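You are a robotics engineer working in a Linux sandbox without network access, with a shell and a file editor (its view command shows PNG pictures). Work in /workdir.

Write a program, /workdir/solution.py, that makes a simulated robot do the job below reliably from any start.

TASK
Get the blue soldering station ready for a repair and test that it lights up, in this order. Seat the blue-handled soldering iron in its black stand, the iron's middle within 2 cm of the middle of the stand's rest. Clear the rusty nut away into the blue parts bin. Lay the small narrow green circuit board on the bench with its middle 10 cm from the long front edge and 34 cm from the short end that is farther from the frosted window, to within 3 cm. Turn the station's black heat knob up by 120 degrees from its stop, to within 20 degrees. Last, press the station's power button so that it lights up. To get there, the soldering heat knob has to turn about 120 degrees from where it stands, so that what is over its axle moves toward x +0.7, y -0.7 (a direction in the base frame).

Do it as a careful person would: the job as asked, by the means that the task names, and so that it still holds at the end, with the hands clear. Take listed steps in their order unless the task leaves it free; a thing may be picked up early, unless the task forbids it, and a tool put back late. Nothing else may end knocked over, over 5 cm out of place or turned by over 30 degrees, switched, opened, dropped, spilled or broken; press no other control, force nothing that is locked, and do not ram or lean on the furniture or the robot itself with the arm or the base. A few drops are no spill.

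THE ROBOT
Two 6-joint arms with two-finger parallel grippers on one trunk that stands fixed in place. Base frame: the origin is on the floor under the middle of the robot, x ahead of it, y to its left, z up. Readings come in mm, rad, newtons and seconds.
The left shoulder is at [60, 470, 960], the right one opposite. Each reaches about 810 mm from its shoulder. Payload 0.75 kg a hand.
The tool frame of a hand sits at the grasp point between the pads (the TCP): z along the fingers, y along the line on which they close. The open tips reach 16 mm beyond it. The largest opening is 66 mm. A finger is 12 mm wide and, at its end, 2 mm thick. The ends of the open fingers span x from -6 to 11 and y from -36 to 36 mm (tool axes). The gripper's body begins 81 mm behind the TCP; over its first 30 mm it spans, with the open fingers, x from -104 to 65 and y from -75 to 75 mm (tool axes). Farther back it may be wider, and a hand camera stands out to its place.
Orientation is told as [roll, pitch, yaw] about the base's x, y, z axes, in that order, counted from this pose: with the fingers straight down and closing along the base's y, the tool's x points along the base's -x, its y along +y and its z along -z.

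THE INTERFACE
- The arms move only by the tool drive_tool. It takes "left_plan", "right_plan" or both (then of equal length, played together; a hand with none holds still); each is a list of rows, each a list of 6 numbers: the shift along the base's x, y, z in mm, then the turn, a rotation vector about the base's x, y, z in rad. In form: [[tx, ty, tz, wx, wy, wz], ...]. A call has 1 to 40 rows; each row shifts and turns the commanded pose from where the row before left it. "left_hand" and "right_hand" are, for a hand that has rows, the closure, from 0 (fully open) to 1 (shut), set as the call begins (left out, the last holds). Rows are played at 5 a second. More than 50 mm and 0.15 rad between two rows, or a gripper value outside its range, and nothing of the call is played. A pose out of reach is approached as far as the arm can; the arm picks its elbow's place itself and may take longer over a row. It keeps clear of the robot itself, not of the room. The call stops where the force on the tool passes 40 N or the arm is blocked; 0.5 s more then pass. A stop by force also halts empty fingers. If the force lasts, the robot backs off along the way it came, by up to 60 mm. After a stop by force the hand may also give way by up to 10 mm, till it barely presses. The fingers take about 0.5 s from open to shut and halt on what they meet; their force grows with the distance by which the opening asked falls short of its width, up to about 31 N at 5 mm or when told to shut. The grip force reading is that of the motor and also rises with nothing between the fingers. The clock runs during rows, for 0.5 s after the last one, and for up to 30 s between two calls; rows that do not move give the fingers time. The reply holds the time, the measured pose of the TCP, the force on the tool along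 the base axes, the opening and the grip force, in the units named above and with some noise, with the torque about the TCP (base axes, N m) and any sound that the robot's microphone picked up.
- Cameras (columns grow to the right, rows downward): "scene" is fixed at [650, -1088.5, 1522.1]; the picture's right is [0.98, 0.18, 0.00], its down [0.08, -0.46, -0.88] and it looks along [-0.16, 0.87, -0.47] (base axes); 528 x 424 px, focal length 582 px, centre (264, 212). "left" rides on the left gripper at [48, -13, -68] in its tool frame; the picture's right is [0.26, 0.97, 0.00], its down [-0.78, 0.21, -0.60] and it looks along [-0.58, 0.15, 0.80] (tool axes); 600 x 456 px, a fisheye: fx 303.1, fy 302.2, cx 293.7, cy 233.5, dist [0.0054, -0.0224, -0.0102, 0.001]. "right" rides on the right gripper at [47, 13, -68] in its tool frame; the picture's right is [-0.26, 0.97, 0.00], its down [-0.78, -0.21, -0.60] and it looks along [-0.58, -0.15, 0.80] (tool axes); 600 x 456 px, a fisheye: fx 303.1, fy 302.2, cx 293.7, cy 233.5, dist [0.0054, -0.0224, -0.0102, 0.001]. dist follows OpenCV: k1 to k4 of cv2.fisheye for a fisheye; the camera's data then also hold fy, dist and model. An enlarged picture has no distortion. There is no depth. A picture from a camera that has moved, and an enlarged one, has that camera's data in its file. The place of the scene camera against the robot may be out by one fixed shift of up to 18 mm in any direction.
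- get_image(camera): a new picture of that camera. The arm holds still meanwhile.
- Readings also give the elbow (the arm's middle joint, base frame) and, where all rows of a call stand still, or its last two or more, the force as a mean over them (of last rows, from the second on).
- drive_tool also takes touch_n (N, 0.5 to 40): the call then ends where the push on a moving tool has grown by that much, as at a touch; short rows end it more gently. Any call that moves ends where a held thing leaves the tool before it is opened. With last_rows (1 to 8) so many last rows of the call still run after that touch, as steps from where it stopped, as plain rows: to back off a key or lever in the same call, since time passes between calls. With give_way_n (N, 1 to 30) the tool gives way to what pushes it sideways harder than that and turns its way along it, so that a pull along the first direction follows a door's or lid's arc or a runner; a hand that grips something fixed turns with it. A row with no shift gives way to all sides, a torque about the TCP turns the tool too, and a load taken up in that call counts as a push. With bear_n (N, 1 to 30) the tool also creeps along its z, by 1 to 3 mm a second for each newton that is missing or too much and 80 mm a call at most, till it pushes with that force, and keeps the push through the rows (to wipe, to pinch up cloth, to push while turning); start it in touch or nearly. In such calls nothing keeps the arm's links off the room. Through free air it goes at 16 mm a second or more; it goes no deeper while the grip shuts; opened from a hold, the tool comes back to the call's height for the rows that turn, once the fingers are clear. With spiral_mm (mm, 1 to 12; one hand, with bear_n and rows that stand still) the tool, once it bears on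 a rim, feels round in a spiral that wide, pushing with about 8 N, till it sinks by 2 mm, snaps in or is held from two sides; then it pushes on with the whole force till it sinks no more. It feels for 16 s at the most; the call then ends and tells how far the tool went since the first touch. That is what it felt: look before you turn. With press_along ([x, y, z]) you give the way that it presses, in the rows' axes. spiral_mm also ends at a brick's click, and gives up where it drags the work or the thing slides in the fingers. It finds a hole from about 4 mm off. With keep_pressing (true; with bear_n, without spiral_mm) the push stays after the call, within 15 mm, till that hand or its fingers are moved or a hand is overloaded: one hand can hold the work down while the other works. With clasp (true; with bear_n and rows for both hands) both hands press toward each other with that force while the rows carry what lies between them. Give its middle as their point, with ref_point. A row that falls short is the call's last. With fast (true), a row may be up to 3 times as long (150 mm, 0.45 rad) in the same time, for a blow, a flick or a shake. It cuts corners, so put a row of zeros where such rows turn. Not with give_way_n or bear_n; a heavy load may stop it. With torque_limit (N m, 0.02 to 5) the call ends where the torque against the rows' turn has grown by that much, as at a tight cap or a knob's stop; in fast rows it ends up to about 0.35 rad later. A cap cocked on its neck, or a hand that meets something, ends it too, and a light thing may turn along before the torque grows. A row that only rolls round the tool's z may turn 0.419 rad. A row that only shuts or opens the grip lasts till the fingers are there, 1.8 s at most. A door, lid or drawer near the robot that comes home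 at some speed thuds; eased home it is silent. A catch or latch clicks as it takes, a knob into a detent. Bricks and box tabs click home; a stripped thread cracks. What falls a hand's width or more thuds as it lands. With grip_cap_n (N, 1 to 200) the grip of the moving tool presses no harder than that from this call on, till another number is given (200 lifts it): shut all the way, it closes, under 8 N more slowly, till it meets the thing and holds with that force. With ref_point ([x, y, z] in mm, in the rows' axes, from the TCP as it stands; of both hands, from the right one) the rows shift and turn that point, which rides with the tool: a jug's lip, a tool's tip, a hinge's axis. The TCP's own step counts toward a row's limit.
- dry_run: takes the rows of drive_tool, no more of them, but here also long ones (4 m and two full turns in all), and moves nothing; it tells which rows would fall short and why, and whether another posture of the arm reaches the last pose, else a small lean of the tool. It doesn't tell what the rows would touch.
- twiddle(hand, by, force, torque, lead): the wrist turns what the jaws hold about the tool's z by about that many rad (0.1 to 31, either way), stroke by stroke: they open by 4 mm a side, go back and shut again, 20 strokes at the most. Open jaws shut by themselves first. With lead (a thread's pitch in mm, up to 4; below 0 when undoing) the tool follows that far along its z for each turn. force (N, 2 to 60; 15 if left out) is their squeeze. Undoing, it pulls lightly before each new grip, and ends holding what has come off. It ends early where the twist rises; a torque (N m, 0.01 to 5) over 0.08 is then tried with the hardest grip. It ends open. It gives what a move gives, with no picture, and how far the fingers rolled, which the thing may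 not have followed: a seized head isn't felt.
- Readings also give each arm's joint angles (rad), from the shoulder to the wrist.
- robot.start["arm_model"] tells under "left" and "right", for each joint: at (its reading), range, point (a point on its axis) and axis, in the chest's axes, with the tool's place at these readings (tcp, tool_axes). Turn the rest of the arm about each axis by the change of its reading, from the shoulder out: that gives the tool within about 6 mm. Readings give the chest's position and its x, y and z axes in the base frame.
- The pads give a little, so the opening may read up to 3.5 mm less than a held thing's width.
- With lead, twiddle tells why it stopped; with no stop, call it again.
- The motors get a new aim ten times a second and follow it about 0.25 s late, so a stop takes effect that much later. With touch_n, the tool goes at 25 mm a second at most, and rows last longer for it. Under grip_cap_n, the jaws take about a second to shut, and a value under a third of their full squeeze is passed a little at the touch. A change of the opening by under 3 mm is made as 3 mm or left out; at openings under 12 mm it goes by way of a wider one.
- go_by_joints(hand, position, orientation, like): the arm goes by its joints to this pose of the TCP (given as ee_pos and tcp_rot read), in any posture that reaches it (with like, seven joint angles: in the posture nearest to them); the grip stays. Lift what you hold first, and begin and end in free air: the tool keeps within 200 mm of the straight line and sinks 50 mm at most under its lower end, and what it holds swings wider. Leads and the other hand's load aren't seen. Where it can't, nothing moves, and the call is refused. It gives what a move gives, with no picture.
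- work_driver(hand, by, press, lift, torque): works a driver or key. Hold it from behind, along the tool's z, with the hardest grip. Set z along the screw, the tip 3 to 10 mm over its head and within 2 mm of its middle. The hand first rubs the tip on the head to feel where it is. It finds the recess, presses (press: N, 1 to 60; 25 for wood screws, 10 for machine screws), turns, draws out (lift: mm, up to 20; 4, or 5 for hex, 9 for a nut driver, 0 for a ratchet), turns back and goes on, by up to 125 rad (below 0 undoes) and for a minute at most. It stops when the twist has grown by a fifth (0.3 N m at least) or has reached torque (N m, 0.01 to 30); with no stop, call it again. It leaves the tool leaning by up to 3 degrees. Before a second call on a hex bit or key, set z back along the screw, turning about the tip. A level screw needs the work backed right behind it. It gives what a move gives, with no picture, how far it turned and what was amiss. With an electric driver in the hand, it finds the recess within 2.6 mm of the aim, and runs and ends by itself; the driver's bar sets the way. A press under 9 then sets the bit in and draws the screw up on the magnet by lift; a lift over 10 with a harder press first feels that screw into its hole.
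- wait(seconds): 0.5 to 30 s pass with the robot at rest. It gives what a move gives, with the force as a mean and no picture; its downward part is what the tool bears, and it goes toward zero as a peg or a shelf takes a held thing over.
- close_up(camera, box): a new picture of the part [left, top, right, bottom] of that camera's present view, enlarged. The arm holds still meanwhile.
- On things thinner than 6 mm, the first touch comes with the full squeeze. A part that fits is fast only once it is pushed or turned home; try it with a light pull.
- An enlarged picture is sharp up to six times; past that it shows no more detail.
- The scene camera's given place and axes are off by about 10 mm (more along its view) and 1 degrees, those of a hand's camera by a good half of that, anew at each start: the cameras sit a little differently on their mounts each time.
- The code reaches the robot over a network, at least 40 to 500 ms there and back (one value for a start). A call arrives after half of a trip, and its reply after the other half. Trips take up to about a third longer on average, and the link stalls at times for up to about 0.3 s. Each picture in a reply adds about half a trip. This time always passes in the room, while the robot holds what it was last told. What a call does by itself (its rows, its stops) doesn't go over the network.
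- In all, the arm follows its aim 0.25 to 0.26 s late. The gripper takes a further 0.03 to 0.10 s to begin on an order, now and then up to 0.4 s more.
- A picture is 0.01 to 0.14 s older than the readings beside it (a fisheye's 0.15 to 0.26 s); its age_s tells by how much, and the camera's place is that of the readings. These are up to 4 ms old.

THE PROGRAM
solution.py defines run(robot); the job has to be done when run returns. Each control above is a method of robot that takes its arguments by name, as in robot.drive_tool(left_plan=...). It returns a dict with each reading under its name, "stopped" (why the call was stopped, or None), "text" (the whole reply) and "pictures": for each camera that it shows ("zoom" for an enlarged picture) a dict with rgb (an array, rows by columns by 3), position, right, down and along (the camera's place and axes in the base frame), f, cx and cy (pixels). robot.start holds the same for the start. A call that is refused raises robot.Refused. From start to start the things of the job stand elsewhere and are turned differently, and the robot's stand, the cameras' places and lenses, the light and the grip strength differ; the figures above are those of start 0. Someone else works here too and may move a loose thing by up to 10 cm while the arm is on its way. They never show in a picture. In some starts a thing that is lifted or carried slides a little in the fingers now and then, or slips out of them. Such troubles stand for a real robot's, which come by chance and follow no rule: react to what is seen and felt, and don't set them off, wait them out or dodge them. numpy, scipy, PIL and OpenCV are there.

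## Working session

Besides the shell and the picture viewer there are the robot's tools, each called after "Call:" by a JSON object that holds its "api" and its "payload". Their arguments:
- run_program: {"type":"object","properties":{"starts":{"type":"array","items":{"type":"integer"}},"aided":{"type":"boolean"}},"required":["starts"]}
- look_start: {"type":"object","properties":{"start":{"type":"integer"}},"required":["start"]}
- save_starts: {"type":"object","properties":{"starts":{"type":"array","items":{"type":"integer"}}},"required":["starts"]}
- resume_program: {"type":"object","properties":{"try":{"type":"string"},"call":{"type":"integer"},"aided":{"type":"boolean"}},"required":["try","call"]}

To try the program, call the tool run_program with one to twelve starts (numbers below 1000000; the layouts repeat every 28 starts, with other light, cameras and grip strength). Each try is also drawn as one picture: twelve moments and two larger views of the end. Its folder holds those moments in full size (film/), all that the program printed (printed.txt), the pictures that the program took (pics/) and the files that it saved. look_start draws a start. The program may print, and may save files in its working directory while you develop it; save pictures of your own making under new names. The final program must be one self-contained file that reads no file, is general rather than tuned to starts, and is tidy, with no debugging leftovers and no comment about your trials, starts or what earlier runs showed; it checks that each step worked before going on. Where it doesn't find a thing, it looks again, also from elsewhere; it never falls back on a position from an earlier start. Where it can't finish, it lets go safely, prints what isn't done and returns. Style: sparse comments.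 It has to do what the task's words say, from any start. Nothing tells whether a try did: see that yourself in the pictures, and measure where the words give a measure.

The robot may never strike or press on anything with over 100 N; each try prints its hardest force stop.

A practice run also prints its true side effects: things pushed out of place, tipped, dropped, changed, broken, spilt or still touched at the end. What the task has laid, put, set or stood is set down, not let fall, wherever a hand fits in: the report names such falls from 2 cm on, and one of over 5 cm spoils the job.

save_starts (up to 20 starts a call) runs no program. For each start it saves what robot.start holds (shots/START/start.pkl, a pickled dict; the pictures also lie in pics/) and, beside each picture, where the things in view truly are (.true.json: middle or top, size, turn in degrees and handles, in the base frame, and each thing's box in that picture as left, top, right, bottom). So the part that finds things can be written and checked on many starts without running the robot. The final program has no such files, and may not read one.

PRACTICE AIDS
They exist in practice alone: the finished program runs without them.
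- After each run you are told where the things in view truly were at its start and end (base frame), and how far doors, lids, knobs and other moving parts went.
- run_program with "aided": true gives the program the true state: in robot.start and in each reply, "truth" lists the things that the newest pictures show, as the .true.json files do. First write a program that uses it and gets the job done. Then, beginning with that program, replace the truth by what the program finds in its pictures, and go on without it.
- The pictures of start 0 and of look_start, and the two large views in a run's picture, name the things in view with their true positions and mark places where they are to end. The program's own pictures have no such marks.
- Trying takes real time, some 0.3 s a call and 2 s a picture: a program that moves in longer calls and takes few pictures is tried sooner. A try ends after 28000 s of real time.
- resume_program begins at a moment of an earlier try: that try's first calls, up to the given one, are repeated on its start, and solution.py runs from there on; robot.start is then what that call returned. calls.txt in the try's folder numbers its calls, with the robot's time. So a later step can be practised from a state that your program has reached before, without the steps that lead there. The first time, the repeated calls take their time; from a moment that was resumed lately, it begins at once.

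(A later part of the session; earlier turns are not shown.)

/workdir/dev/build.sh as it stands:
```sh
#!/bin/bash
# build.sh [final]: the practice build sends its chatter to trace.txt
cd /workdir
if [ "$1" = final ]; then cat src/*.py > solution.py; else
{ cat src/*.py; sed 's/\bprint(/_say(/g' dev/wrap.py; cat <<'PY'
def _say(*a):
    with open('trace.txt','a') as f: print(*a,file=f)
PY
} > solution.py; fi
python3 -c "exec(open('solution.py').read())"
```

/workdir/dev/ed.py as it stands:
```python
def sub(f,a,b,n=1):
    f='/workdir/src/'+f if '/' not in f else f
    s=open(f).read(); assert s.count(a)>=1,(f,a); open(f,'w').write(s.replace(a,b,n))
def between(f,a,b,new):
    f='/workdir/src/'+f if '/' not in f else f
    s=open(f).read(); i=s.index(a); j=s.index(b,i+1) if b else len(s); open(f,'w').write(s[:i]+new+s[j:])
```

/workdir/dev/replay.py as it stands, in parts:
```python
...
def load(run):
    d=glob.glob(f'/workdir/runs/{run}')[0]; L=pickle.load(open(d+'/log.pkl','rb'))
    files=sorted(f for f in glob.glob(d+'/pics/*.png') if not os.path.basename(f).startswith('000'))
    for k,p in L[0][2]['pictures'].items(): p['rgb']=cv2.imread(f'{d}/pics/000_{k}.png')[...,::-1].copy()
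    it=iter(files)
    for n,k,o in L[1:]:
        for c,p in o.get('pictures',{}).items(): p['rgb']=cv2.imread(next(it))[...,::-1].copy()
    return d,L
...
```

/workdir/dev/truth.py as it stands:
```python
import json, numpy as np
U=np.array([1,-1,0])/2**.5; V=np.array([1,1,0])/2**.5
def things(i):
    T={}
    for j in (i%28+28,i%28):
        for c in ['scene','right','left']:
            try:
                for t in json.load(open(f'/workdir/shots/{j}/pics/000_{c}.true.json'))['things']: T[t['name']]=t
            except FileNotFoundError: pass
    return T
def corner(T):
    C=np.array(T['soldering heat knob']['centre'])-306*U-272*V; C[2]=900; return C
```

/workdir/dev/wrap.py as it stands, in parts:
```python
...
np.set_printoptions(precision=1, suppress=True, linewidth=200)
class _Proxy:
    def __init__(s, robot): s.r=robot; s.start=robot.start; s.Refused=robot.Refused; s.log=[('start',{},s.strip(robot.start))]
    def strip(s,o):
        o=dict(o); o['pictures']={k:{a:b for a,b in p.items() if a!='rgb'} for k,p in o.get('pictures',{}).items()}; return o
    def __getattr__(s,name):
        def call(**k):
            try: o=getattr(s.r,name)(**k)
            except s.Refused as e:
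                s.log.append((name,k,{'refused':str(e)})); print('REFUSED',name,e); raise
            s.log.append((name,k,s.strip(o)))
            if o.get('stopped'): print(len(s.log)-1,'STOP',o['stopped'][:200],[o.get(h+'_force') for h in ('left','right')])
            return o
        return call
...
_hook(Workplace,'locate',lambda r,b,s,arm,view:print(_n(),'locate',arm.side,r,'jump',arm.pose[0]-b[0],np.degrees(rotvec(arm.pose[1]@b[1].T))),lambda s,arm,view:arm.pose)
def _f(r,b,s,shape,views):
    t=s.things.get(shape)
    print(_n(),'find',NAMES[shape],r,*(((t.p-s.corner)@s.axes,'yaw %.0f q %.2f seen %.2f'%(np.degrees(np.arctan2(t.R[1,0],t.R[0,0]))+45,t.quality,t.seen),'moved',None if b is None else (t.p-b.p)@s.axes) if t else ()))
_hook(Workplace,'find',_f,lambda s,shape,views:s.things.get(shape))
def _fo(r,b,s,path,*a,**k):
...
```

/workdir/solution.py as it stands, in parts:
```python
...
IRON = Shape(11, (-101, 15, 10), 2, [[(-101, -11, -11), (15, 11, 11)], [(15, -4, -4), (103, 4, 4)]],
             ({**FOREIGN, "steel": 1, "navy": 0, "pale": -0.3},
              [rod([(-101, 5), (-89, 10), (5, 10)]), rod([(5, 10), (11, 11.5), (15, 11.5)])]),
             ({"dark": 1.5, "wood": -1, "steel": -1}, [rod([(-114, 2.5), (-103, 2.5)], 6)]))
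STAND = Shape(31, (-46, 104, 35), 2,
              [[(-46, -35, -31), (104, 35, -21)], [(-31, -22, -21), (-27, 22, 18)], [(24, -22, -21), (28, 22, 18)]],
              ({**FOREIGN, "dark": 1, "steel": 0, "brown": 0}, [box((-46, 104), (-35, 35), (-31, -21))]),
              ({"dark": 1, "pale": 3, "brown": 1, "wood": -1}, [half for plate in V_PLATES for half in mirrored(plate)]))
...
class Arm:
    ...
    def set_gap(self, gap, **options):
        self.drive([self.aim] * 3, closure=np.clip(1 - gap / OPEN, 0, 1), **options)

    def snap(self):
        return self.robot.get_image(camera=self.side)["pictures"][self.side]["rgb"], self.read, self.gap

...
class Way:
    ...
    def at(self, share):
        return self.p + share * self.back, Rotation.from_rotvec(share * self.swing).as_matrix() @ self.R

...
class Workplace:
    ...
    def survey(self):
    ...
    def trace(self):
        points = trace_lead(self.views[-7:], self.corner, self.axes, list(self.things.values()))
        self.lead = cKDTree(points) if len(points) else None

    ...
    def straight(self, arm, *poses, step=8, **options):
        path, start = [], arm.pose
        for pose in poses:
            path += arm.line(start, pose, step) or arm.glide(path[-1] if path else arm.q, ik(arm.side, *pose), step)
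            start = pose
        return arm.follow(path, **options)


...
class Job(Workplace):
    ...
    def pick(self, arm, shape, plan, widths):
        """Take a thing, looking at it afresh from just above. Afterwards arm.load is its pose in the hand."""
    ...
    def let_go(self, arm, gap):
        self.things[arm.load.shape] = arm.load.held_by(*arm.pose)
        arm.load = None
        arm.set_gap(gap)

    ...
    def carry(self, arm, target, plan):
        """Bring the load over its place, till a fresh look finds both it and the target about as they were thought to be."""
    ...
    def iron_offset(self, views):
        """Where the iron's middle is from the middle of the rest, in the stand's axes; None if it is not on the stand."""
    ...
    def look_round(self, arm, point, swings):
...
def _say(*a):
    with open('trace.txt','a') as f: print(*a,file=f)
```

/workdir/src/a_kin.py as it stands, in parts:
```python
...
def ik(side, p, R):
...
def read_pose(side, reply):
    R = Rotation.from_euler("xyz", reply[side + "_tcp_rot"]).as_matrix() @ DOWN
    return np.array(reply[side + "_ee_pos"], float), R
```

View /workdir/dev/a.png

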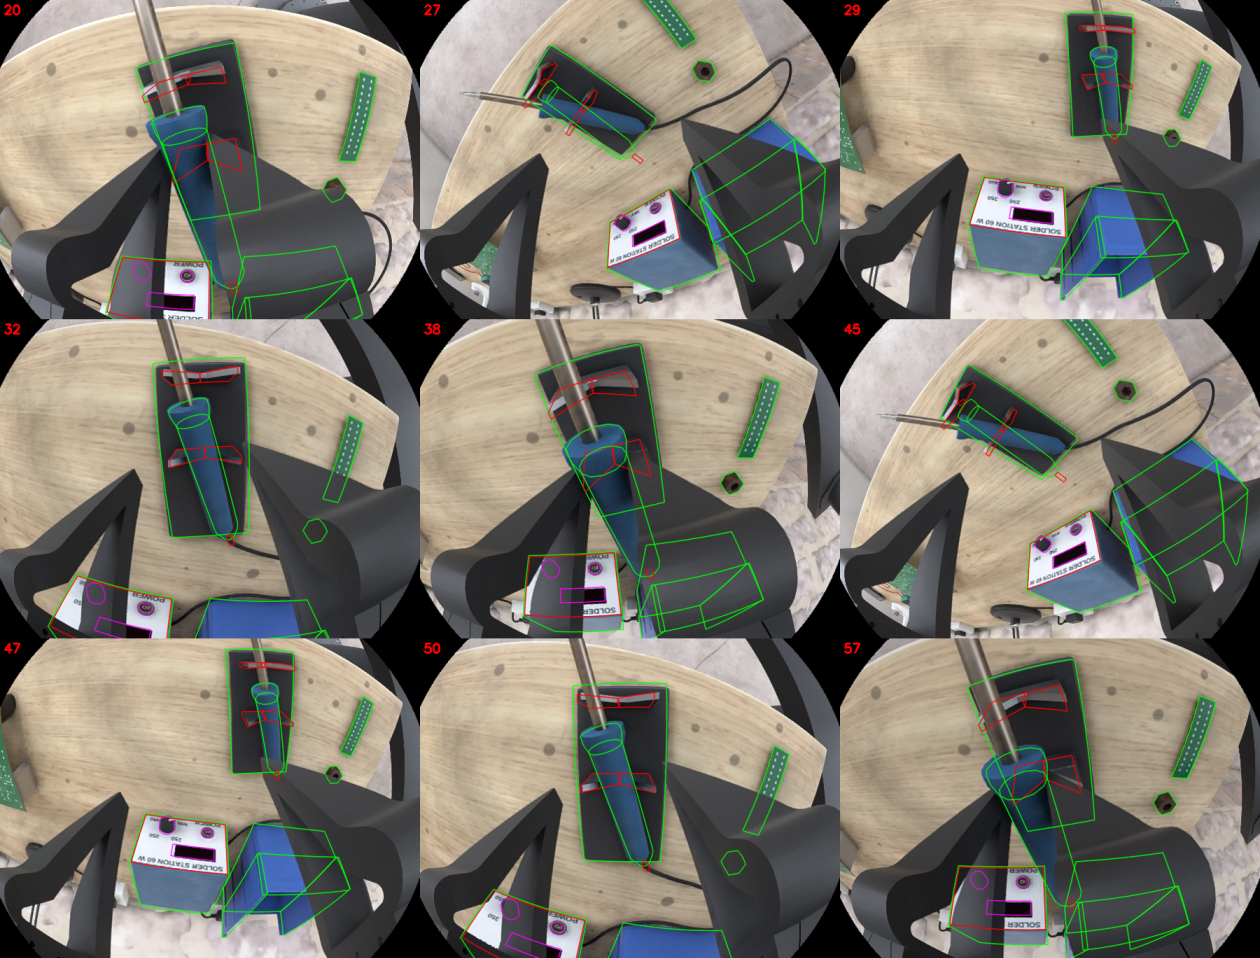

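```bash
cd /workdir; python3 - <<'E'
import sys; sys.path.insert(0,'dev')
from truth import *
for i in range(28):
    T=things(i); c=corner(T); f=lambda n:(np.array(T[n].get('centre') or T[n]['top'])-c)@np.c_[U,V]
    print(i,'iron',f('soldering iron').round(),round(T['soldering iron']['yaw']+45),'stand',f('iron stand').round(),(round(T['iron stand']['yaw']+135)+180)%360-180,'nut',f('rusty nut').round(),'pcb',f('green circuit board').round(),'bin',f('salvage bin').round(),round(T['salvage bin']['yaw']-45))
print(T['soldering iron'],T['iron stand'],T.get('soldering iron stand'),T['rusty nut'])
E
python3 - <<'E'
exec(open('/workdir/dev/ed.py').read())
sub('/workdir/dev/wrap.py','def _f(r,b,s,shape,views):','def _f(r,b,s,shape,*a):')
sub('/workdir/dev/wrap.py',"lambda s,shape,views:s.things.get(shape))","lambda s,shape,*a:s.things.get(shape))")
sub('/workdir/dev/wrap.py',"            if o.get('stopped')","""            if 'truth' in o and name=='get_image': print(len(s.log)-1,'TRUTH',*[f"{t['name'][-12:]} {t.get('centre') or t.get('top')} {t.get('yaw','')}" for t in o['truth'] if t['name'] in _WATCH])
            if o.get('stopped')""")
sub('/workdir/dev/wrap.py',"class _Proxy:","_WATCH=('soldering iron','iron stand','rusty nut','green circuit board')\nclass _Proxy:")
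E
cat > dev/exp_seat.py <<'E'
_WATCH=('soldering iron','iron stand')
def _run(robot):
    global SEAT,DIP
    self=Job(robot); self.survey(); arm=self.right
    for seat,dip in (((15,0,10),0),((10,0,4),8),((-5,0,8.5),0),((12.5,0,10),0)):
        SEAT,DIP=np.array(seat,float),np.radians(dip); _say('SEAT',seat)
        self.pick(arm, IRON, self.iron_way, (13, 24))
        self.lead = None
        way = self.carry(arm, STAND, self.seat_way)
        self.straight(arm, way.at(0.45), within=2.5)
        self.straight(arm, way.at(-0.02), step=4, within=3, tries=2)
        arm.snap()
        self.let_go(arm, way.gap)
        p, R = arm.pose
        self.straight(arm, (p - 45 * R[:, 2], R))
        arm.set_gap(50)
        views = self.look_round(arm, self.things[STAND].p, (-25, 25))
        offset = self.iron_offset(views)
        self.trace()
E
dev/build.sh; cat dev/exp_seat.py >> solution.py; python3 - <<'E'
import pickle,glob
L=pickle.load(open(sorted(glob.glob('/workdir/runs/008*/log.pkl'))[0],'rb'))
for n,k,o in L[:6]:
    print(n, type(o.get('truth')), str(o.get('truth'))[:300])
E
```

```text
0 iron [333.  50.] 1 stand [162. 145.] 28 nut [ 54. 161.] pcb [ 17. 136.] bin [ 71. 397.] 78
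1 iron [404.  80.] 0 stand [169.  32.] 127 nut [ 30. 174.] pcb [16. 67.] bin [ 78. 384.] 83
2 iron [326. 237.] 0 stand [129.  42.] 91 nut [ 80. 194.] pcb [65. 28.] bin [ 74. 351.] -88
3 iron [399.  37.] 0 stand [188.  42.] 162 nut [ 31. 154.] pcb [51. 34.] bin [ 84. 402.] -86
4 iron [432. 125.] 1 stand [224.  73.] 104 nut [ 88. 152.] pcb [85. 74.] bin [100. 380.] 90
5 iron [330. 104.] 0 stand [136. 101.] 80 nut [ 78. 237.] pcb [69. 59.] bin [101. 379.] 90
6 iron [379. 239.] -1 stand [130.  44.] 89 nut [ 34. 146.] pcb [101. 204.] bin [100. 380.] 90
7 iron [336.  86.] 0 stand [148.  35.] -171 nut [ 69. 175.] pcb [ 12. 116.] bin [100. 379.] 90
8 iron [406.  17.] 0 stand [150.  93.] -72 nut [ 19. 225.] pcb [ 39. 109.] bin [ 71. 379.] 89
9 iron [424. 198.] 0 stand [194.  35.] 106 nut [102. 133.] pcb [25. 95.] bin [101. 379.] 90
10 iron [304. 256.] 0 stand [172. 143.] -103 nut [ 49. 165.] pcb [ 13. 141.] bin [ 66. 392.] -96
11 iron [322. 140.] 0 stand [161. 185.] -93 nut [ 31. 152.] pcb [76. 42.] bin [ 75. 392.] 91
12 iron [438.  27.] 1 stand [213. 114.] 96 nut [ 44. 133.] pcb [28. 62.] bin [ 64. 374.] 97
13 iron [416.  41.] 0 stand [194. 160.] 146 nut [10. 42.] pcb [ 56. 148.] bin [100. 379.] 90
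14 iron [452.  24.] 0 stand [170.  98.] 75 nut [ 91. 148.] pcb [ 21. 121.] bin [ 72. 370.] -82
15 iron [363.  34.] 0 stand [143. 104.] 3 nut [ 90. 168.] pcb [ 54. 134.] bin [101. 379.] 90
16 iron [397.  32.] 0 stand [162.  83.] -86 nut [146. 180.] pcb [ 91. 131.] bin [100. 380.] 90
17 iron [342.  20.] 1 stand [183. 190.] -123 nut [ 27. 228.] pcb [63. 95.] bin [101. 379.] 90
18 iron [396.  92.] 0 stand [115. 114.] 93 nut [ 13. 181.] pcb [23. 49.] bin [100. 379.] 90
19 iron [400.  44.] 1 stand [138. 179.] 29 nut [ 23. 155.] pcb [46. 49.] bin [ 71. 406.] 90
20 iron [342.  58.] 0 stand [124. 195.] -90 nut [ 52. 235.] pcb [24. 59.] bin [100. 380.] 90
21 iron [435. 225.] 0 stand [187. 172.] -113 nut [ 51. 165.] pcb [79. 62.] bin [100. 380.] 90
22 iron [381. 105.] 0 stand [172. 121.] -131 nut [ 46. 161.] pcb [45. 41.] bin [ 72. 367.] 98
23 iron [391.  80.] 0 stand [194.  70.] -165 nut [101. 157.] pcb [136. 184.] bin [ 58. 372.] 91
24 iron [317. 152.] 1 stand [136.  22.] 9 nut [101. 177.] pcb [20. 63.] bin [101. 379.] 90
25 iron [399.  25.] 0 stand [172.  77.] 84 nut [ 67. 208.] pcb [  9. 169.] bin [ 75. 402.] 85
26 iron [335. 103.] 2 stand [165.  99.] 90 nut [ 81. 194.] pcb [ 83. 110.] bin [ 83. 355.] -86
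27 iron [409.  78.] 0 stand [124. 104.] -72 nut [ 95. 236.] pcb [35. 83.] bin [101. 379.] 90
{'name': 'soldering iron', 'centre': [571.0, -389.0, 911.0], 'size': [204.0, 24.0, 24.0], 'yaw': -45.0, 'tilt': 23, 'foot_top_z': [893.0, 929.0]} {'name': 'iron stand', 'top': [388.0, -169.0, 931.0], 'size': [40.0, 80.0], 'yaw': 153.0} {'name': 'soldering iron stand', 'centre': [374.0, -196.0, 924.0], 'size': [70.0, 150.0, 49.0], 'yaw': 153.0, 'tilt': 0, 'foot_top_z': [900.0, 949.0]} {'name': 'rusty nut', 'centre': [460.0, -55.0, 906.0], 'size': [24.0, 21.0, 12.0], 'yaw': -32.0, 'tilt': 0, 'foot_top_z': [900.0, 912.0], 'box': [-26, 143, -20, 154]}
start <class 'list'> [{'name': 'soldering iron', 'centre': [695.0, -147.0, 911.0], 'size': [204.0, 24.0, 24.0], 'yaw': -45.0, 'tilt': 22, 'foot_top_z': [893.0, 929.0]}, {'name': 'iron stand', 'top': [418.0, -145.0, 931.0], 'size': [40.0, 80.0], 'yaw': -44.0}, {'name': 'rusty nut', 'centre': [491.0, -4.0, 906.0], 'size':
go_by_joints <class 'list'> [{'name': 'soldering iron', 'centre': [695.0, -147.0, 911.0], 'size': [204.0, 24.0, 24.0], 'yaw': -45.0, 'tilt': 22, 'foot_top_z': [893.0, 929.0]}, {'name': 'iron stand', 'top': [418.0, -145.0, 931.0], 'size': [40.0, 80.0], 'yaw': -44.0}, {'name': 'rusty nut', 'centre': [491.0, -4.0, 906.0], 'size':
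wait <class 'list'> [{'name': 'soldering iron', 'centre': [695.0, -147.0, 911.0], 'size': [204.0, 24.0, 24.0], 'yaw': -45.0, 'tilt': 22, 'foot_top_z': [893.0, 929.0]}, {'name': 'iron stand', 'top': [418.0, -145.0, 931.0], 'size': [40.0, 80.0], 'yaw': -44.0}, {'name': 'rusty nut', 'centre': [491.0, -4.0, 906.0], 'size':
get_image <class 'list'> [{'name': 'soldering iron', 'centre': [695.0, -147.0, 911.0], 'size': [204.0, 24.0, 24.0], 'yaw': -45.0, 'tilt': 22, 'foot_top_z': [893.0, 929.0]}, {'name': 'iron stand', 'top': [418.0, -145.0, 931.0], 'size': [40.0, 80.0], 'yaw': -44.0}, {'name': 'rusty nut', 'centre': [491.0, -4.0, 906.0], 'size':
drive_tool <class 'list'> [{'name': 'soldering iron', 'centre': [695.0, -147.0, 911.0], 'size': [204.0, 24.0, 24.0], 'yaw': -45.0, 'tilt': 22, 'foot_top_z': [893.0, 929.0]}, {'name': 'iron stand', 'top': [418.0, -145.0, 931.0], 'size': [40.0, 80.0], 'yaw': -44.0}, {'name': 'rusty nut', 'centre': [491.0, -4.0, 906.0], 'size':
get_image <class 'list'> [{'name': 'soldering iron', 'centre': [695.0, -147.0, 911.0], 'size': [204.0, 24.0, 24.0], 'yaw': -45.0, 'tilt': 22, 'foot_top_z': [893.0, 929.0]}, {'name': 'iron stand', 'top': [418.0, -145.0, 931.0], 'size': [40.0, 80.0], 'yaw': -44.0}, {'name': 'rusty nut', 'centre': [491.0, -4.0, 906.0], 'size':
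```

```bash
cd /workdir; sed -i "s/{t.get('yaw','')}\"/{t.get('yaw','')} {t.get('foot_top_z','')}\"/" dev/wrap.py; dev/build.sh; cat dev/exp_seat.py >> solution.py
```

```text
(no output)
```

Call:
{"api": "run_program", "payload": {"starts": [4,7,11,26], "aided": true}}

```text
start 4: the program ran to its end; ended at 206 s after 96 calls; force stops 0; side effects: none; picture: runs/013_start4/film.png
truly, at the start (base frame, mm): soldering iron middle [620.0, -302.0, 911.0], turned -44.0 degrees; iron stand top [436.0, -192.0, 931.0], turned -31.0 degrees; rusty nut middle [396.0, -40.0, 906.0], turned -173.0 degrees; salvage bin middle [566.0, 113.0, 962.0], turned 135.0 degrees; green circuit board middle [339.0, -93.0, 903.0], turned 45.0 degrees; soldering heat knob middle [635.0, -109.0, 926.0], turned to 0.0 degrees (shut 0.0, open 240.0); soldering station power button middle [597.0, -62.0, 926.0], slid to -0.0 (shut 0.0, open 2.0); soldering iron stand middle [452.0, -166.0, 924.0], turned -31.0 degrees; soldering iron lead middle [459.0, -88.0, 917.0]
truly, at the end (base frame, mm): soldering iron middle [468.0, -154.0, 930.0], turned -117.0 degrees; iron stand top [451.0, -201.0, 931.0], turned -18.0 degrees; rusty nut middle [412.0, -64.0, 906.0], turned -146.0 degrees; salvage bin middle [566.0, 113.0, 962.0], turned 135.0 degrees; green circuit board middle [358.0, -118.0, 903.0], turned -9.0 degrees; soldering heat knob middle [635.0, -109.0, 926.0], turned to 0.0 degrees (shut 0.0, open 240.0); soldering station power button middle [597.0, -62.0, 926.0], slid to -0.0 (shut 0.0, open 2.0); soldering iron stand middle [460.0, -172.0, 924.0], turned -18.0 degrees; soldering iron lead middle [460.0, -56.0, 909.0]; soldering station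 middle [675.0, -32.0, 947.0], turned -45.0 degrees; soldering station cord middle [752.0, 119.0, 916.0]; television main board middle [817.0, -442.0, 930.0], turned -45.0 degrees; soldering station plug middle [732.0, 208.0, 940.0], turned 45.0 degrees
truly, parts that move: soldering heat knob turns from 0 (shut) to 240 (open) degrees: 0 at the start, 0 to 0 on the way, 0 at the end; soldering station power button slides from 0 (shut) to 2 (open) mm: -0 at the start, -0 to -0 on the way, -0 at the end

start 7: the program ran to its end; ended at 11 s after 7 calls; force stops 0; side effects: none; picture: runs/013_start7/film.png
truly, at the start (base frame, mm): soldering iron middle [490.0, -297.0, 911.0], turned -45.0 degrees; iron stand top [321.0, -200.0, 931.0], turned 54.0 degrees; rusty nut middle [364.0, -45.0, 906.0], turned -112.0 degrees; salvage bin middle [530.0, 78.0, 962.0], turned 135.0 degrees; green circuit board middle [282.0, -46.0, 903.0], turned 45.0 degrees; soldering heat knob middle [600.0, -144.0, 926.0], turned to 0.0 degrees (shut 0.0, open 240.0); soldering station power button middle [562.0, -98.0, 926.0], slid to -0.0 (shut 0.0, open 2.0); soldering iron stand middle [297.0, -182.0, 924.0], turned 54.0 degrees; soldering iron lead middle [455.0, -174.0, 909.0]
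truly, at the end (base frame, mm): soldering iron middle [490.0, -297.0, 911.0], turned -45.0 degrees; iron stand top [321.0, -200.0, 931.0], turned 54.0 degrees; rusty nut middle [364.0, -45.0, 906.0], turned -112.0 degrees; salvage bin middle [530.0, 78.0, 962.0], turned 135.0 degrees; green circuit board middle [282.0, -46.0, 903.0], turned 45.0 degrees; test bench top top [947.0, -424.0, 900.0], turned -45.0 degrees; soldering heat knob middle [600.0, -144.0, 926.0], turned to 0.0 degrees (shut 0.0, open 240.0); soldering station power button middle [562.0, -98.0, 926.0], slid to -0.0 (shut 0.0, open 2.0); soldering station middle [640.0, -67.0, 947.0], turned -45.0 degrees; soldering iron lead middle [455.0, -174.0, 909.0]; soldering station plug middle [697.0, 173.0, 940.0], turned 45.0 degrees; soldering iron stand middle [297.0, -182.0, 924.0], turned 54.0 degrees
truly, parts that move: soldering heat knob turns from 0 (shut) to 240 (open) degrees: 0 at the start, 0 to 0 on the way, 0 at the end; soldering station power button slides from 0 (shut) to 2 (open) mm: -0 at the start, -0 to -0 on the way, -0 at the end

start 11: the program ran to its end; ended at 117 s after 63 calls; force stops 7, the hardest at 40 N; side effects: soldering iron was dropped, not set down; picture: runs/013_start11/film.png
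truly, at the start (base frame, mm): soldering iron middle [589.0, -178.0, 911.0], turned -45.0 degrees; iron stand top [507.0, -32.0, 931.0], turned 132.0 degrees; rusty nut middle [392.0, 37.0, 906.0], turned -133.0 degrees; salvage bin middle [592.0, 175.0, 962.0], turned 136.0 degrees; green circuit board middle [346.0, -73.0, 903.0], turned 45.0 degrees; soldering heat knob middle [671.0, -73.0, 926.0], turned to 0.0 degrees (shut 0.0, open 240.0); soldering station power button middle [632.0, -27.0, 926.0], slid to -0.0 (shut 0.0, open 2.0)
truly, at the end (base frame, mm): soldering iron middle [653.0, -130.0, 911.0], turned -56.0 degrees; iron stand top [510.0, -39.0, 931.0], turned 135.0 degrees; rusty nut middle [392.0, 38.0, 906.0], turned -133.0 degrees; salvage bin middle [593.0, 184.0, 963.0], turned 136.0 degrees; green circuit board middle [347.0, -74.0, 903.0], turned 44.0 degrees; soldering heat knob middle [671.0, -73.0, 926.0], turned to 0.0 degrees (shut 0.0, open 240.0); soldering station power button middle [632.0, -27.0, 926.0], slid to -0.0 (shut 0.0, open 2.0); soldering iron lead middle [520.0, -50.0, 913.0]; soldering iron stand middle [489.0, -60.0, 924.0], turned 135.0 degrees; soldering station middle [711.0, 4.0, 947.0], turned -45.0 degrees; soldering station cord middle [787.0, 154.0, 916.0]; soldering station plug middle [767.0, 244.0, 940.0], turned 45.0 degrees
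truly, parts that move: soldering heat knob turns from 0 (shut) to 240 (open) degrees: 0 at the start, 0 to 0 on the way, 0 at the end; soldering station power button slides from 0 (shut) to 2 (open) mm: -0 at the start, -0 to -0 on the way, -0 at the end; left test bench drawer slides from 0 (shut) to 415 (open) mm: 0 at the start, 0 to 0 on the way, 0 at the end

start 26: the program ran to its end; ended at 184 s after 85 calls; force stops 0; side effects: none; picture: runs/013_start26/film.png
truly, at the start (base frame, mm): soldering iron middle [572.0, -284.0, 911.0], turned -43.0 degrees; iron stand top [449.0, -166.0, 931.0], turned -45.0 degrees; rusty nut middle [457.0, -40.0, 906.0], turned -91.0 degrees; salvage bin middle [572.0, 73.0, 962.0], turned -41.0 degrees; green circuit board middle [399.0, -101.0, 903.0], turned 45.0 degrees; soldering heat knob middle [671.0, -144.0, 926.0], turned to 0.0 degrees (shut 0.0, open 240.0); soldering station power button middle [632.0, -98.0, 926.0], slid to -0.0 (shut 0.0, open 2.0); soldering iron stand middle [470.0, -145.0, 924.0], turned -45.0 degrees; soldering iron lead middle [506.0, -77.0, 955.0]
truly, at the end (base frame, mm): soldering iron middle [438.0, -176.0, 936.0], turned -134.0 degrees; iron stand top [446.0, -167.0, 931.0], turned -46.0 degrees; rusty nut middle [457.0, -40.0, 906.0], turned -91.0 degrees; salvage bin middle [572.0, 73.0, 963.0], turned -41.0 degrees; green circuit board middle [399.0, -101.0, 903.0], turned 45.0 degrees; soldering heat knob middle [671.0, -144.0, 926.0], turned to 0.0 degrees (shut 0.0, open 240.0); soldering station power button middle [632.0, -98.0, 926.0], slid to -0.0 (shut 0.0, open 2.0); soldering iron stand middle [467.0, -146.0, 924.0], turned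 -46.0 degrees; soldering iron lead middle [588.0, 19.0, 976.0]; soldering station middle [711.0, -67.0, 947.0], turned -45.0 degrees; soldering station cord middle [787.0, 83.0, 916.0]
truly, parts that move: soldering heat knob turns from 0 (shut) to 240 (open) degrees: 0 at the start, 0 to 0 on the way, 0 at the end; soldering station power button slides from 0 (shut) to 2 (open) mm: -0 at the start, -0 to -0 on the way, -0 at the end
```

```bash
cd /workdir; for s in 4 26 11; do echo == $s; grep -E 'SEAT|TRUTH|iron_offset|load|STOP|Trouble|Error' runs/013_start$s/trace.txt | tail -n +6 | cut -c1-170 | sed 's/\.0//g'; done; tail -5 runs/013_start7/trace.txt
```

```text
== 4
SEAT (15, 0, 10)
14 TRUTH ldering iron [620, -302, 911] -44 [893, 929] iron stand [436, -192, 931] -31 
19 TRUTH ldering iron [429, -206, 984] -122 [965, 1002] iron stand [436, -192, 931] -31 
19 load iron was [14.3  0.   6.8] now [14.9 -0.   9. ] turn [-0.   5.2  0. ] q 0.94 
22 TRUTH ldering iron [431, -204, 943] -121 [920, 966] iron stand [436, -192, 931] -31 
27 TRUTH ldering iron [428, -201, 937] -125 [915, 960] iron stand [437, -192, 931] -31 
29 TRUTH ldering iron [428, -201, 937] -125 [915, 960] iron stand [437, -192, 931] -31 
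29 iron_offset [-15.1   4.7   4.3] ('q 0.90', 'dir', array([-9.9,  0.6, -0.9]))
SEAT (10, 0, 4)
32 TRUTH ldering iron [428, -201, 937] -125 [915, 960] iron stand [437, -192, 931] -31 
37 TRUTH ldering iron [434, -201, 979] -121 [954, 1004] iron stand [435, -192, 931] -31 
37 load iron was [-4.5  0.  10.5] now [0.1 0.  8.3] turn [-0.  -2.3  0. ] q 0.93 
41 TRUTH ldering iron [426, -202, 936] -124 [912, 961] iron stand [434, -193, 931] -31 
46 TRUTH ldering iron [426, -202, 936] -124 [912, 961] iron stand [434, -193, 931] -31 
48 TRUTH ldering iron [426, -202, 936] -124 [912, 961] iron stand [434, -193, 931] -31 
48 iron_offset [-14.   -1.2   3.9] ('q 0.90', 'dir', array([-9.9, -0.3, -1.2]))
SEAT (-5, 0, 8.5)
51 TRUTH ldering iron [426, -202, 936] -124 [912, 961] iron stand [434, -193, 931] -31 
56 TRUTH ldering iron [434, -188, 983] -125 [966, 1000] iron stand [434, -194, 931] -32 
56 load iron was [3.8 0.  7.9] now [-4.7 -0.   8.4] turn [ 0. -0.  0.] q 0.93 
59 TRUTH ldering iron [437, -186, 941] -126 [925, 957] iron stand [434, -194, 931] -32 
64 TRUTH ldering iron [439, -178, 943] -143 [902, 985] iron stand [434, -194, 931] -32 
66 TRUTH ldering iron [439, -178, 943] -143 [902, 985] iron stand [434, -194, 931] -32 
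66 iron_offset [19.2  3.6 10.3] ('q 0.85', 'dir', array([-9.3,  2.7,  2.4]))
SEAT (12.5, 0, 10)
68 TRUTH ldering iron [439, -178, 943] -143 [902, 985] iron stand [434, -194, 931] -32 
75 TRUTH ldering iron [439, -178, 943] -142 [902, 985] iron stand [434, -194, 931] -32 
77 TRUTH ldering iron [439, -178, 943] -142 [902, 985] iron stand [434, -194, 931] -32 
82 TRUTH ldering iron [421, -206, 998] -126 [967, 1028] iron stand [451, -201, 931] -18 
82 load iron was [5.8 0.  7.6] now [ 6.5 -0.  -4.3] turn [-0.   8.6 -0. ] q 0.84 
84 TRUTH ldering iron [477, -250, 1086] -123 [1056, 1116] iron stand [451, -201, 931] -18 
84 load iron was [ 6.5 -0.  -4.3] now [ 6.7 -0.  -5.1] turn [-0.   3.4  0. ] q 0.82 
86 TRUTH ldering iron [465, -155, 983] -109 [964, 1001] iron stand [451, -201, 931] -18 
86 load iron was [ 6.7 -0.  -5.1] now [ 8.  -0.  -4.7] turn [ 0.  -3.4 -0. ] q 0.74 
89 TRUTH ldering iron [464, -157, 941] -109 [927, 954] iron stand [451, -201, 931] -18 
94 TRUTH ldering iron [468, -154, 930] -117 [895, 964] iron stand [451, -201, 931] -18 
96 TRUTH ldering iron [468, -154, 930] -117 [895, 964] iron stand [451, -201, 931] -18 
96 iron_offset [ 4.3  3.6 -2.4] ('q 0.84', 'dir', array([ 9.8, -1.2,  1.6]))
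== 26
SEAT (15, 0, 10)
14 TRUTH ldering iron [572, -284, 911] -43 [893, 929] iron stand [449, -166, 931] -45 
19 TRUTH ldering iron [437, -178, 988] -138 [972, 1003] iron stand [449, -166, 931] -45 
19 load iron was [14.2  0.   5.8] now [16.3 -0.   8.6] turn [-0.   0.6 -0. ] q 0.91 
22 TRUTH ldering iron [441, -175, 943] -139 [926, 959] iron stand [449, -166, 931] -45 
27 TRUTH ldering iron [440, -176, 936] -134 [908, 963] iron stand [449, -166, 931] -45 
29 TRUTH ldering iron [440, -176, 936] -134 [908, 963] iron stand [449, -166, 931] -45 
29 iron_offset [-14.5  -0.4   5. ] ('q 0.90', 'dir', array([-9.9, -0.9, -1. ]))
SEAT (10, 0, 4)
31 TRUTH ldering iron [440, -176, 936] -134 [908, 963] iron stand [449, -166, 931] -45 
38 TRUTH ldering iron [444, -173, 981] -140 [948, 1013] iron stand [447, -168, 931] -45 
38 load iron was [15.2  0.   6.6] now [17.1  0.   8.9] turn [-0.  -1.1 -0. ] q 0.95 
42 TRUTH ldering iron [439, -174, 937] -139 [907, 966] iron stand [447, -168, 931] -45 
47 TRUTH ldering iron [439, -176, 936] -135 [909, 962] iron stand [447, -168, 931] -45 
49 TRUTH ldering iron [439, -176, 936] -135 [909, 962] iron stand [447, -168, 931] -45 
49 iron_offset [-8.9 -1.1  5.4] ('q 0.89', 'dir', array([-9.9, -0.7, -1.3]))
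SEAT (-5, 0, 8.5)
51 TRUTH ldering iron [439, -176, 936] -135 [909, 962] iron stand [447, -168, 931] -45 
56 TRUTH ldering iron [449, -167, 984] -138 [963, 1004] iron stand [446, -167, 931] -46 
56 load iron was [5.8 0.  8.5] now [6.7 0.  8.2] turn [-0.   2.9  0. ] q 0.91 
60 TRUTH ldering iron [449, -163, 941] -134 [921, 961] iron stand [446, -167, 931] -46 
65 TRUTH ldering iron [450, -165, 939] -131 [914, 964] iron stand [446, -167, 931] -46 
67 TRUTH ldering iron [450, -165, 939] -131 [914, 964] iron stand [446, -167, 931] -46 
67 iron_offset [ 3.5 -4.1  9.3] ('q 0.88', 'dir', array([-10. ,  -0.2,  -0.8]))
SEAT (12.5, 0, 10)
69 TRUTH ldering iron [450, -165, 939] -131 [914, 964] iron stand [446, -167, 931] -46 
75 TRUTH ldering iron [435, -176, 984] -133 [958, 1011] iron stand [446, -167, 931] -46 
75 load iron was [5.6 0.  7.9] now [7.4 0.  7.3] turn [-0.   5.7 -0. ] q 0.89 
78 TRUTH ldering iron [440, -175, 941] -137 [922, 961] iron stand [446, -167, 931] -46 
83 TRUTH ldering iron [438, -176, 936] -134 [909, 963] iron stand [446, -167, 931] -46 
85 TRUTH ldering iron [438, -176, 936] -134 [909, 963] iron stand [446, -167, 931] -46 
85 iron_offset [-12.5  -0.6   4.6] ('q 0.90', 'dir', array([-9.9, -0.5, -1.1]))
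== 11
SEAT (15, 0, 10)
14 TRUTH ldering iron [589, -178, 911] -45 [893, 929] iron stand [507, -32, 931] 132 
19 TRUTH ldering iron [498, -41, 985] -138 [966, 1004] iron stand [507, -32, 931] 132 
19 load iron was [21.8  0.   5.7] now [22.3  0.   8.7] turn [-0.  0.  0.] q 0.87 
20 STOP stopped in row 3 (right hand): the force on the tool passed its limit at 40 N (the readings are from after the stop); the commanded pose is now the measured one [
21 STOP stopped in row 5 (right hand): the force on the tool passed its limit at 40 N (the readings are from after the stop); the commanded pose is now the measured one [
26 TRUTH ldering iron [496, -41, 945] -140 [925, 965] iron stand [507, -32, 931] 132 
31 TRUTH ldering iron [496, -42, 943] -137 [927, 959] iron stand [507, -32, 931] 132 
32 STOP stopped in row 9 (right hand): the force on the tool passed its limit at 40 N (the readings are from after the stop); the commanded pose is now the measured one [
33 STOP stopped in row 9 (right hand): the force on the tool passed its limit at 40 N (the readings are from after the stop); the commanded pose is now the measured one [
35 TRUTH ldering iron [496, -42, 943] -137 [927, 959] iron stand [507, -32, 931] 132 
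35 iron_offset [17.7  0.4  7.3] ('q 0.71', 'dir', array([ 9.9,  0.5, -1.2]))
SEAT (10, 0, 4)
38 TRUTH ldering iron [496, -42, 943] -137 [927, 959] iron stand [507, -32, 931] 132 
48 TRUTH ldering iron [497, -43, 943] -136 [928, 959] iron stand [508, -33, 931] 132 
49 STOP stopped in row 5 (right hand): the force on the tool passed its limit at 40 N (the readings are from after the stop); the commanded pose is now the measured one [
52 TRUTH ldering iron [497, -43, 943] -136 [928, 959] iron stand [508, -33, 931] 132 
59 TRUTH ldering iron [502, -44, 990] -137 [971, 1009] iron stand [510, -39, 931] 135 
59 load iron was [10.7  0.  -0. ] now [ 16.2   0.  -18.9] turn [  0.  -13.8  -0. ] q 0.62 
60 STOP stopped in row 12 (right hand): the force on the tool passed its limit at 40 N (the readings are from after the stop); the commanded pose is now the measured one 
61 STOP stopped in row 5 (right hand): the force on the tool passed its limit at 40 N (the readings are from after the stop); the commanded pose is now the measured one [
63 TRUTH ldering iron [653, -130, 911] -56 [893, 929] iron stand [510, -39, 931] 135 
63 load iron was [ 16.2   0.  -18.9] now [22.8 -0.  -5.5] turn [-0.  61.9  0. ] q 0.66 
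    raise Trouble(f"the place for the {NAMES[load.shape]} cannot be reached")
<run_path>.Trouble: the place for the iron cannot be reached
  File "solution.py", line 767, in vantage
    raise Trouble("a place to look from is out of reach")
<run_path>.Trouble: a place to look from is out of reach

calls 8 real 19 cpu 1
```

```bash
cd /workdir; grep -vE 'TRUTH' runs/013_start11/trace.txt | sed -n '9,75p' | sed 's/stopped in row/row/; s/(right hand).*measured one//' | cut -c1-150; cat > /tmp/f.py <<'E'
import pickle,glob,numpy as np
exec(open('/workdir/src/a_kin.py').read())
D=[]
for f in glob.glob('/workdir/runs/01*/log.pkl'):
    for n,k,o in pickle.load(open(f,'rb')):
        if n=='drive_tool' and 'refused' not in o:
            for h in ('left','right'):
                if h+'_plan' in k:
                    q=ik(h,*read_pose(h,o)); D.append((q[2],np.linalg.norm(o[h+'_force']),bool(o['stopped'])))
D=np.array(D)
for a in np.arange(0.3,1.6,0.1):
    m=(D[:,0]>=a)&(D[:,0]<a+.1)
    if m.any(): print('%.1f n=%d p90 %.0f max %.0f stops %d'%(a,m.sum(),np.percentile(D[m,1],90),D[m,1].max(),D[m,2].sum()))
E
python3 /tmp/f.py; python3 dev/replay.py 013_start11 19 26 31 35 38 48 52 59 63
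```

```text
11 find circuit board True [72.9 64.2  3.5] yaw 90 q 0.90 seen 1.00 moved None
SEAT (15, 0, 10)
11 iron_way cost 20.3 gap 35 z [-4.   3.2 -8.6] x [ 9.2  1.3 -3.8]
12   gap 35 -> 35.0 0.0
13   move right 23 calls 1 at [ 579. -192.  963.] err [ 0.6 -1.6 -0.2] F [-2. -0.  5.] gap 35.0 
14 locate right True jump [-2.1  0.4 -1. ] [-0.4  0.4  0.3]
14 find iron True [319.7 153.   11. ] yaw 2 q 0.65 seen 1.00 moved [-1.  0.  0.]
15   move right 4 calls 1 at [ 577. -176.  941.] err [1.  0.2 1.2] F [7. 2. 7.] gap 35.0 
16   move right 4 calls 1 at [ 575. -167.  924.] err [-0.1 -0.3 -0. ] F [4. 0. 5.] gap 35.0 
17   gap 0 -> 17.9 33.4
17 seat_way cost 10.0 gap 36 z [ 0.2  4.1 -9.1] x [-0.4 -9.1 -4.1]
18   move right 30 calls 1 at [515. -26. 997.] err [ 0.1  0.7 -2.9] F [ -5.  -6. -11.] gap 17.9 
19 locate right True jump [ 1.4 -0.3  1.5] [ 0.4 -0.3  0.1]
19 load iron was [21.8  0.   5.7] now [22.3  0.   8.7] turn [-0.  0.  0.] q 0.87 
19 find stand True [162.4 206.1  31. ] yaw -95 q 0.75 seen 0.33 moved [0. 0. 0.]
20 STOP row 3  [[-0.2, -0.2, 0.2], [-8.9, -7.4, -6.3]]
21 STOP row 5  [[0.5, 0.3, -0.1], [-3.5, -4.0, -3.2]]
23   move right 3 calls 4 at [515. -28. 979.] err [ 0.3 -0.5  0.3] F [-9. -9. -1.] gap 17.9 
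25   move right 6 calls 2 at [515. -27. 959.] err [0.8 0.1 1.5] F [22. 25.  6.] gap 17.9 
27   gap 36 -> 35.8 0.1
28   move right 6 calls 1 at [500. -41. 988.] err [-1.  -1.4 -7.4] F [23. 24.  5.] gap 35.8 
29   gap 50 -> 49.8 0.1
30   move right 9 calls 1 at [ 491.   33. 1074.] err [ 0.5  4.  -0.6] F [-18. -23.  -9.] gap 49.8 
31 locate right True jump [ 0.5 -0.2 -0.7] [-0.1 -0.1 -0.1]
32 STOP row 9  [[0.5, 0.2, -0.7], [-16.4, -18.1, -10.8]]
33 STOP row 9  [[0.3, -0.7, 0.4], [-18.5, -17.5, -12.2]]
34   move right 15 calls 3 at [ 570.  -48. 1075.] err [-2.7  1.  -0.3] F [15. 13.  1.] gap 49.8 
35 locate right True jump [-0.9 -0.   0.5] [0.2 0.4 0.2]
35 iron_offset [17.7  0.4  7.3] ('q 0.71', 'dir', array([ 9.9,  0.5, -1.2]))
SEAT (10, 0, 4)
35 iron_way cost 18.3 gap 50 z [ 2.8  3.  -9.1] x [-0.  -9.5 -3.2]
37   move right 11 calls 2 at [486. -35. 988.] err [-3.  -2.5 -1.7] F [-18. -23.  -8.] gap 49.8 
38 locate right True jump [0.8 0.7 1.6] [ 0.2 -0.4 -0.1]
38 find iron True [162.  188.4  38. ] yaw -95 q 0.73 seen 1.00 moved [ 0.9 -0.  -0.3]
42   move right 4 calls 4 at [497. -38. 958.] err [-3.6 -5.3 -6.3] F [-17. -24.  -8.] gap 49.8 
44   move right 4 calls 2 at [505. -37. 944.] err [-3.7 -4.7 -4.1] F [-21. -26.  -6.] gap 49.8 
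45   gap 0 -> 39.8 32.9
46   gap 50 -> 49.8 0.1
47   move right 6 calls 1 at [487. -36. 987.] err [-2.8 -2.6 -2.1] F [ 9. 10. -2.] gap 49.8 
48 locate right True jump [-0.2 -0.2 -0.6] [-0.1  0.  -0.1]
48 find iron True [163.4 192.2  38.1] yaw -96 q 0.68 seen 1.00 moved [1.4 3.9 0.1]
48 iron_way cost 15.8 gap 50 z [-0.4  3.3 -9.4] x [-1.4 -9.4 -3.2]
49 STOP row 5  [[-0.9, 1.2, -0.3], [5.2, 6.9, 2.6]]
51   move right 8 calls 3 at [505. -45. 988.] err [-0.3 -0.3 -3.1] F [-20. -20.  -8.] gap 49.8 
52 locate right True jump [-0.   0.3  0.4] [ 0.  -0.1  0.1]
52 find iron True [163.3 191.8  38.1] yaw -87 q 0.72 seen 1.00 moved [-0.1 -0.5 -0.1]
54   move right 4 calls 2 at [509. -35. 965.] err [ 0.7  1.2 -0.5] F [-21. -20.  -7.] gap 49.8 
56   move right 4 calls 2 at [512. -33. 941.] err [-0.8 -1.1 -7. ] F [-25. -25.  -6.] gap 49.8 
57   gap 0 -> 16.7 32.8
57 seat_way cost 14.1 gap 36 z [-2.1  3.4 -9.1] x [-1.5 -9.4 -3.2]
58   move right 6 calls 1 at [515. -29. 985.] err [ 1.  -0.1  1.5] F [-7. -6. -1.] gap 16.5 
59 locate right True jump [-0.  -0.2 -1.3] [-0.1  0.2 -0.2]
59 load iron was [10.7  0.  -0. ] now [ 16.2   0.  -18.9] turn [  0.  -13.8  -0. ] q 0.62 
59 find stand False [162.4 206.1  31. ] yaw -95 q 0.75 seen 0.33 moved [0. 0. 0.]
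60 STOP row 12  [[-0.2, 0.6, -0.2], [11.5, 9.0, 8.1]]
61 STOP row 5  [[-0.9, -0.1, -0.1], [-11.8, -9.7, -7.5]]
62   move right 11 calls 3 at [ 564.  -78. 1078.] err [-0.4 -1.1 -1.8] F [12. 11.  7.] gap 16.4 
63 locate right True jump [-0.4  0.6  0.3] [-0.2  0.   0.1]
63 load iron was [ 16.2   0.  -18.9] now [22.8 -0.  -5.5] turn [-0.  61.9  0. ] q 0.66 
63 find stand True [165.8 199.7  31. ] yaw -96 q 0.95 seen 0.16 moved [ 3.4 -6.4  0. ]
Traceback (most recent call last):
  File "solution.py", line 1419, in run
    try: _run(p)
         ~~~~^^^
  File "solution.py", line 1433, in _run
    way = self.carry(arm, STAND, self.seat_way)
  File "solution.py", line 1053, in carry
0.3 n=3 p90 11 max 11 stops 0
0.4 n=6 p90 32 max 33 stops 0
0.5 n=42 p90 35 max 36 stops 5
0.6 n=69 p90 35 max 40 stops 3
0.7 n=28 p90 34 max 36 stops 0
0.8 n=28 p90 33 max 35 stops 0
0.9 n=16 p90 32 max 33 stops 0
1.0 n=28 p90 28 max 30 stops 0
1.1 n=34 p90 23 max 28 stops 0
1.2 n=30 p90 23 max 26 stops 0
1.3 n=32 p90 24 max 24 stops 0
1.4 n=15 p90 22 max 23 stops 0
1.5 n=18 p90 21 max 21 stops 0Traceback (most recent call last):
  File "/workdir/dev/replay.py", line 56, in <module>
    mont.mont(ims,min(3,len(ims)) if len(ims)<10 else 4,'/workdir/dev/a.png',float(os.environ.get('SC',0.85 if len(ims)<7 else 0.7)),keys)
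    ~~~~~~~~~^^^^^^^^^^^^^^^^^^^^^^^^^^^^^^^^^^^^^^^^^^^^^^^^^^^^^^^^^^^^^^^^^^^^^^^^^^^^^^^^^^^^^^^^^^^^^^^^^^^^^^^^^^^^^^^^^^^^^^^^^^^^^
  File "/workdir/dev/mont.py", line 4, in mont
    h=max(i.shape[0] for i in ims); w=max(i.shape[1] for i in ims)
ValueError: max() iterable argument is empty
```

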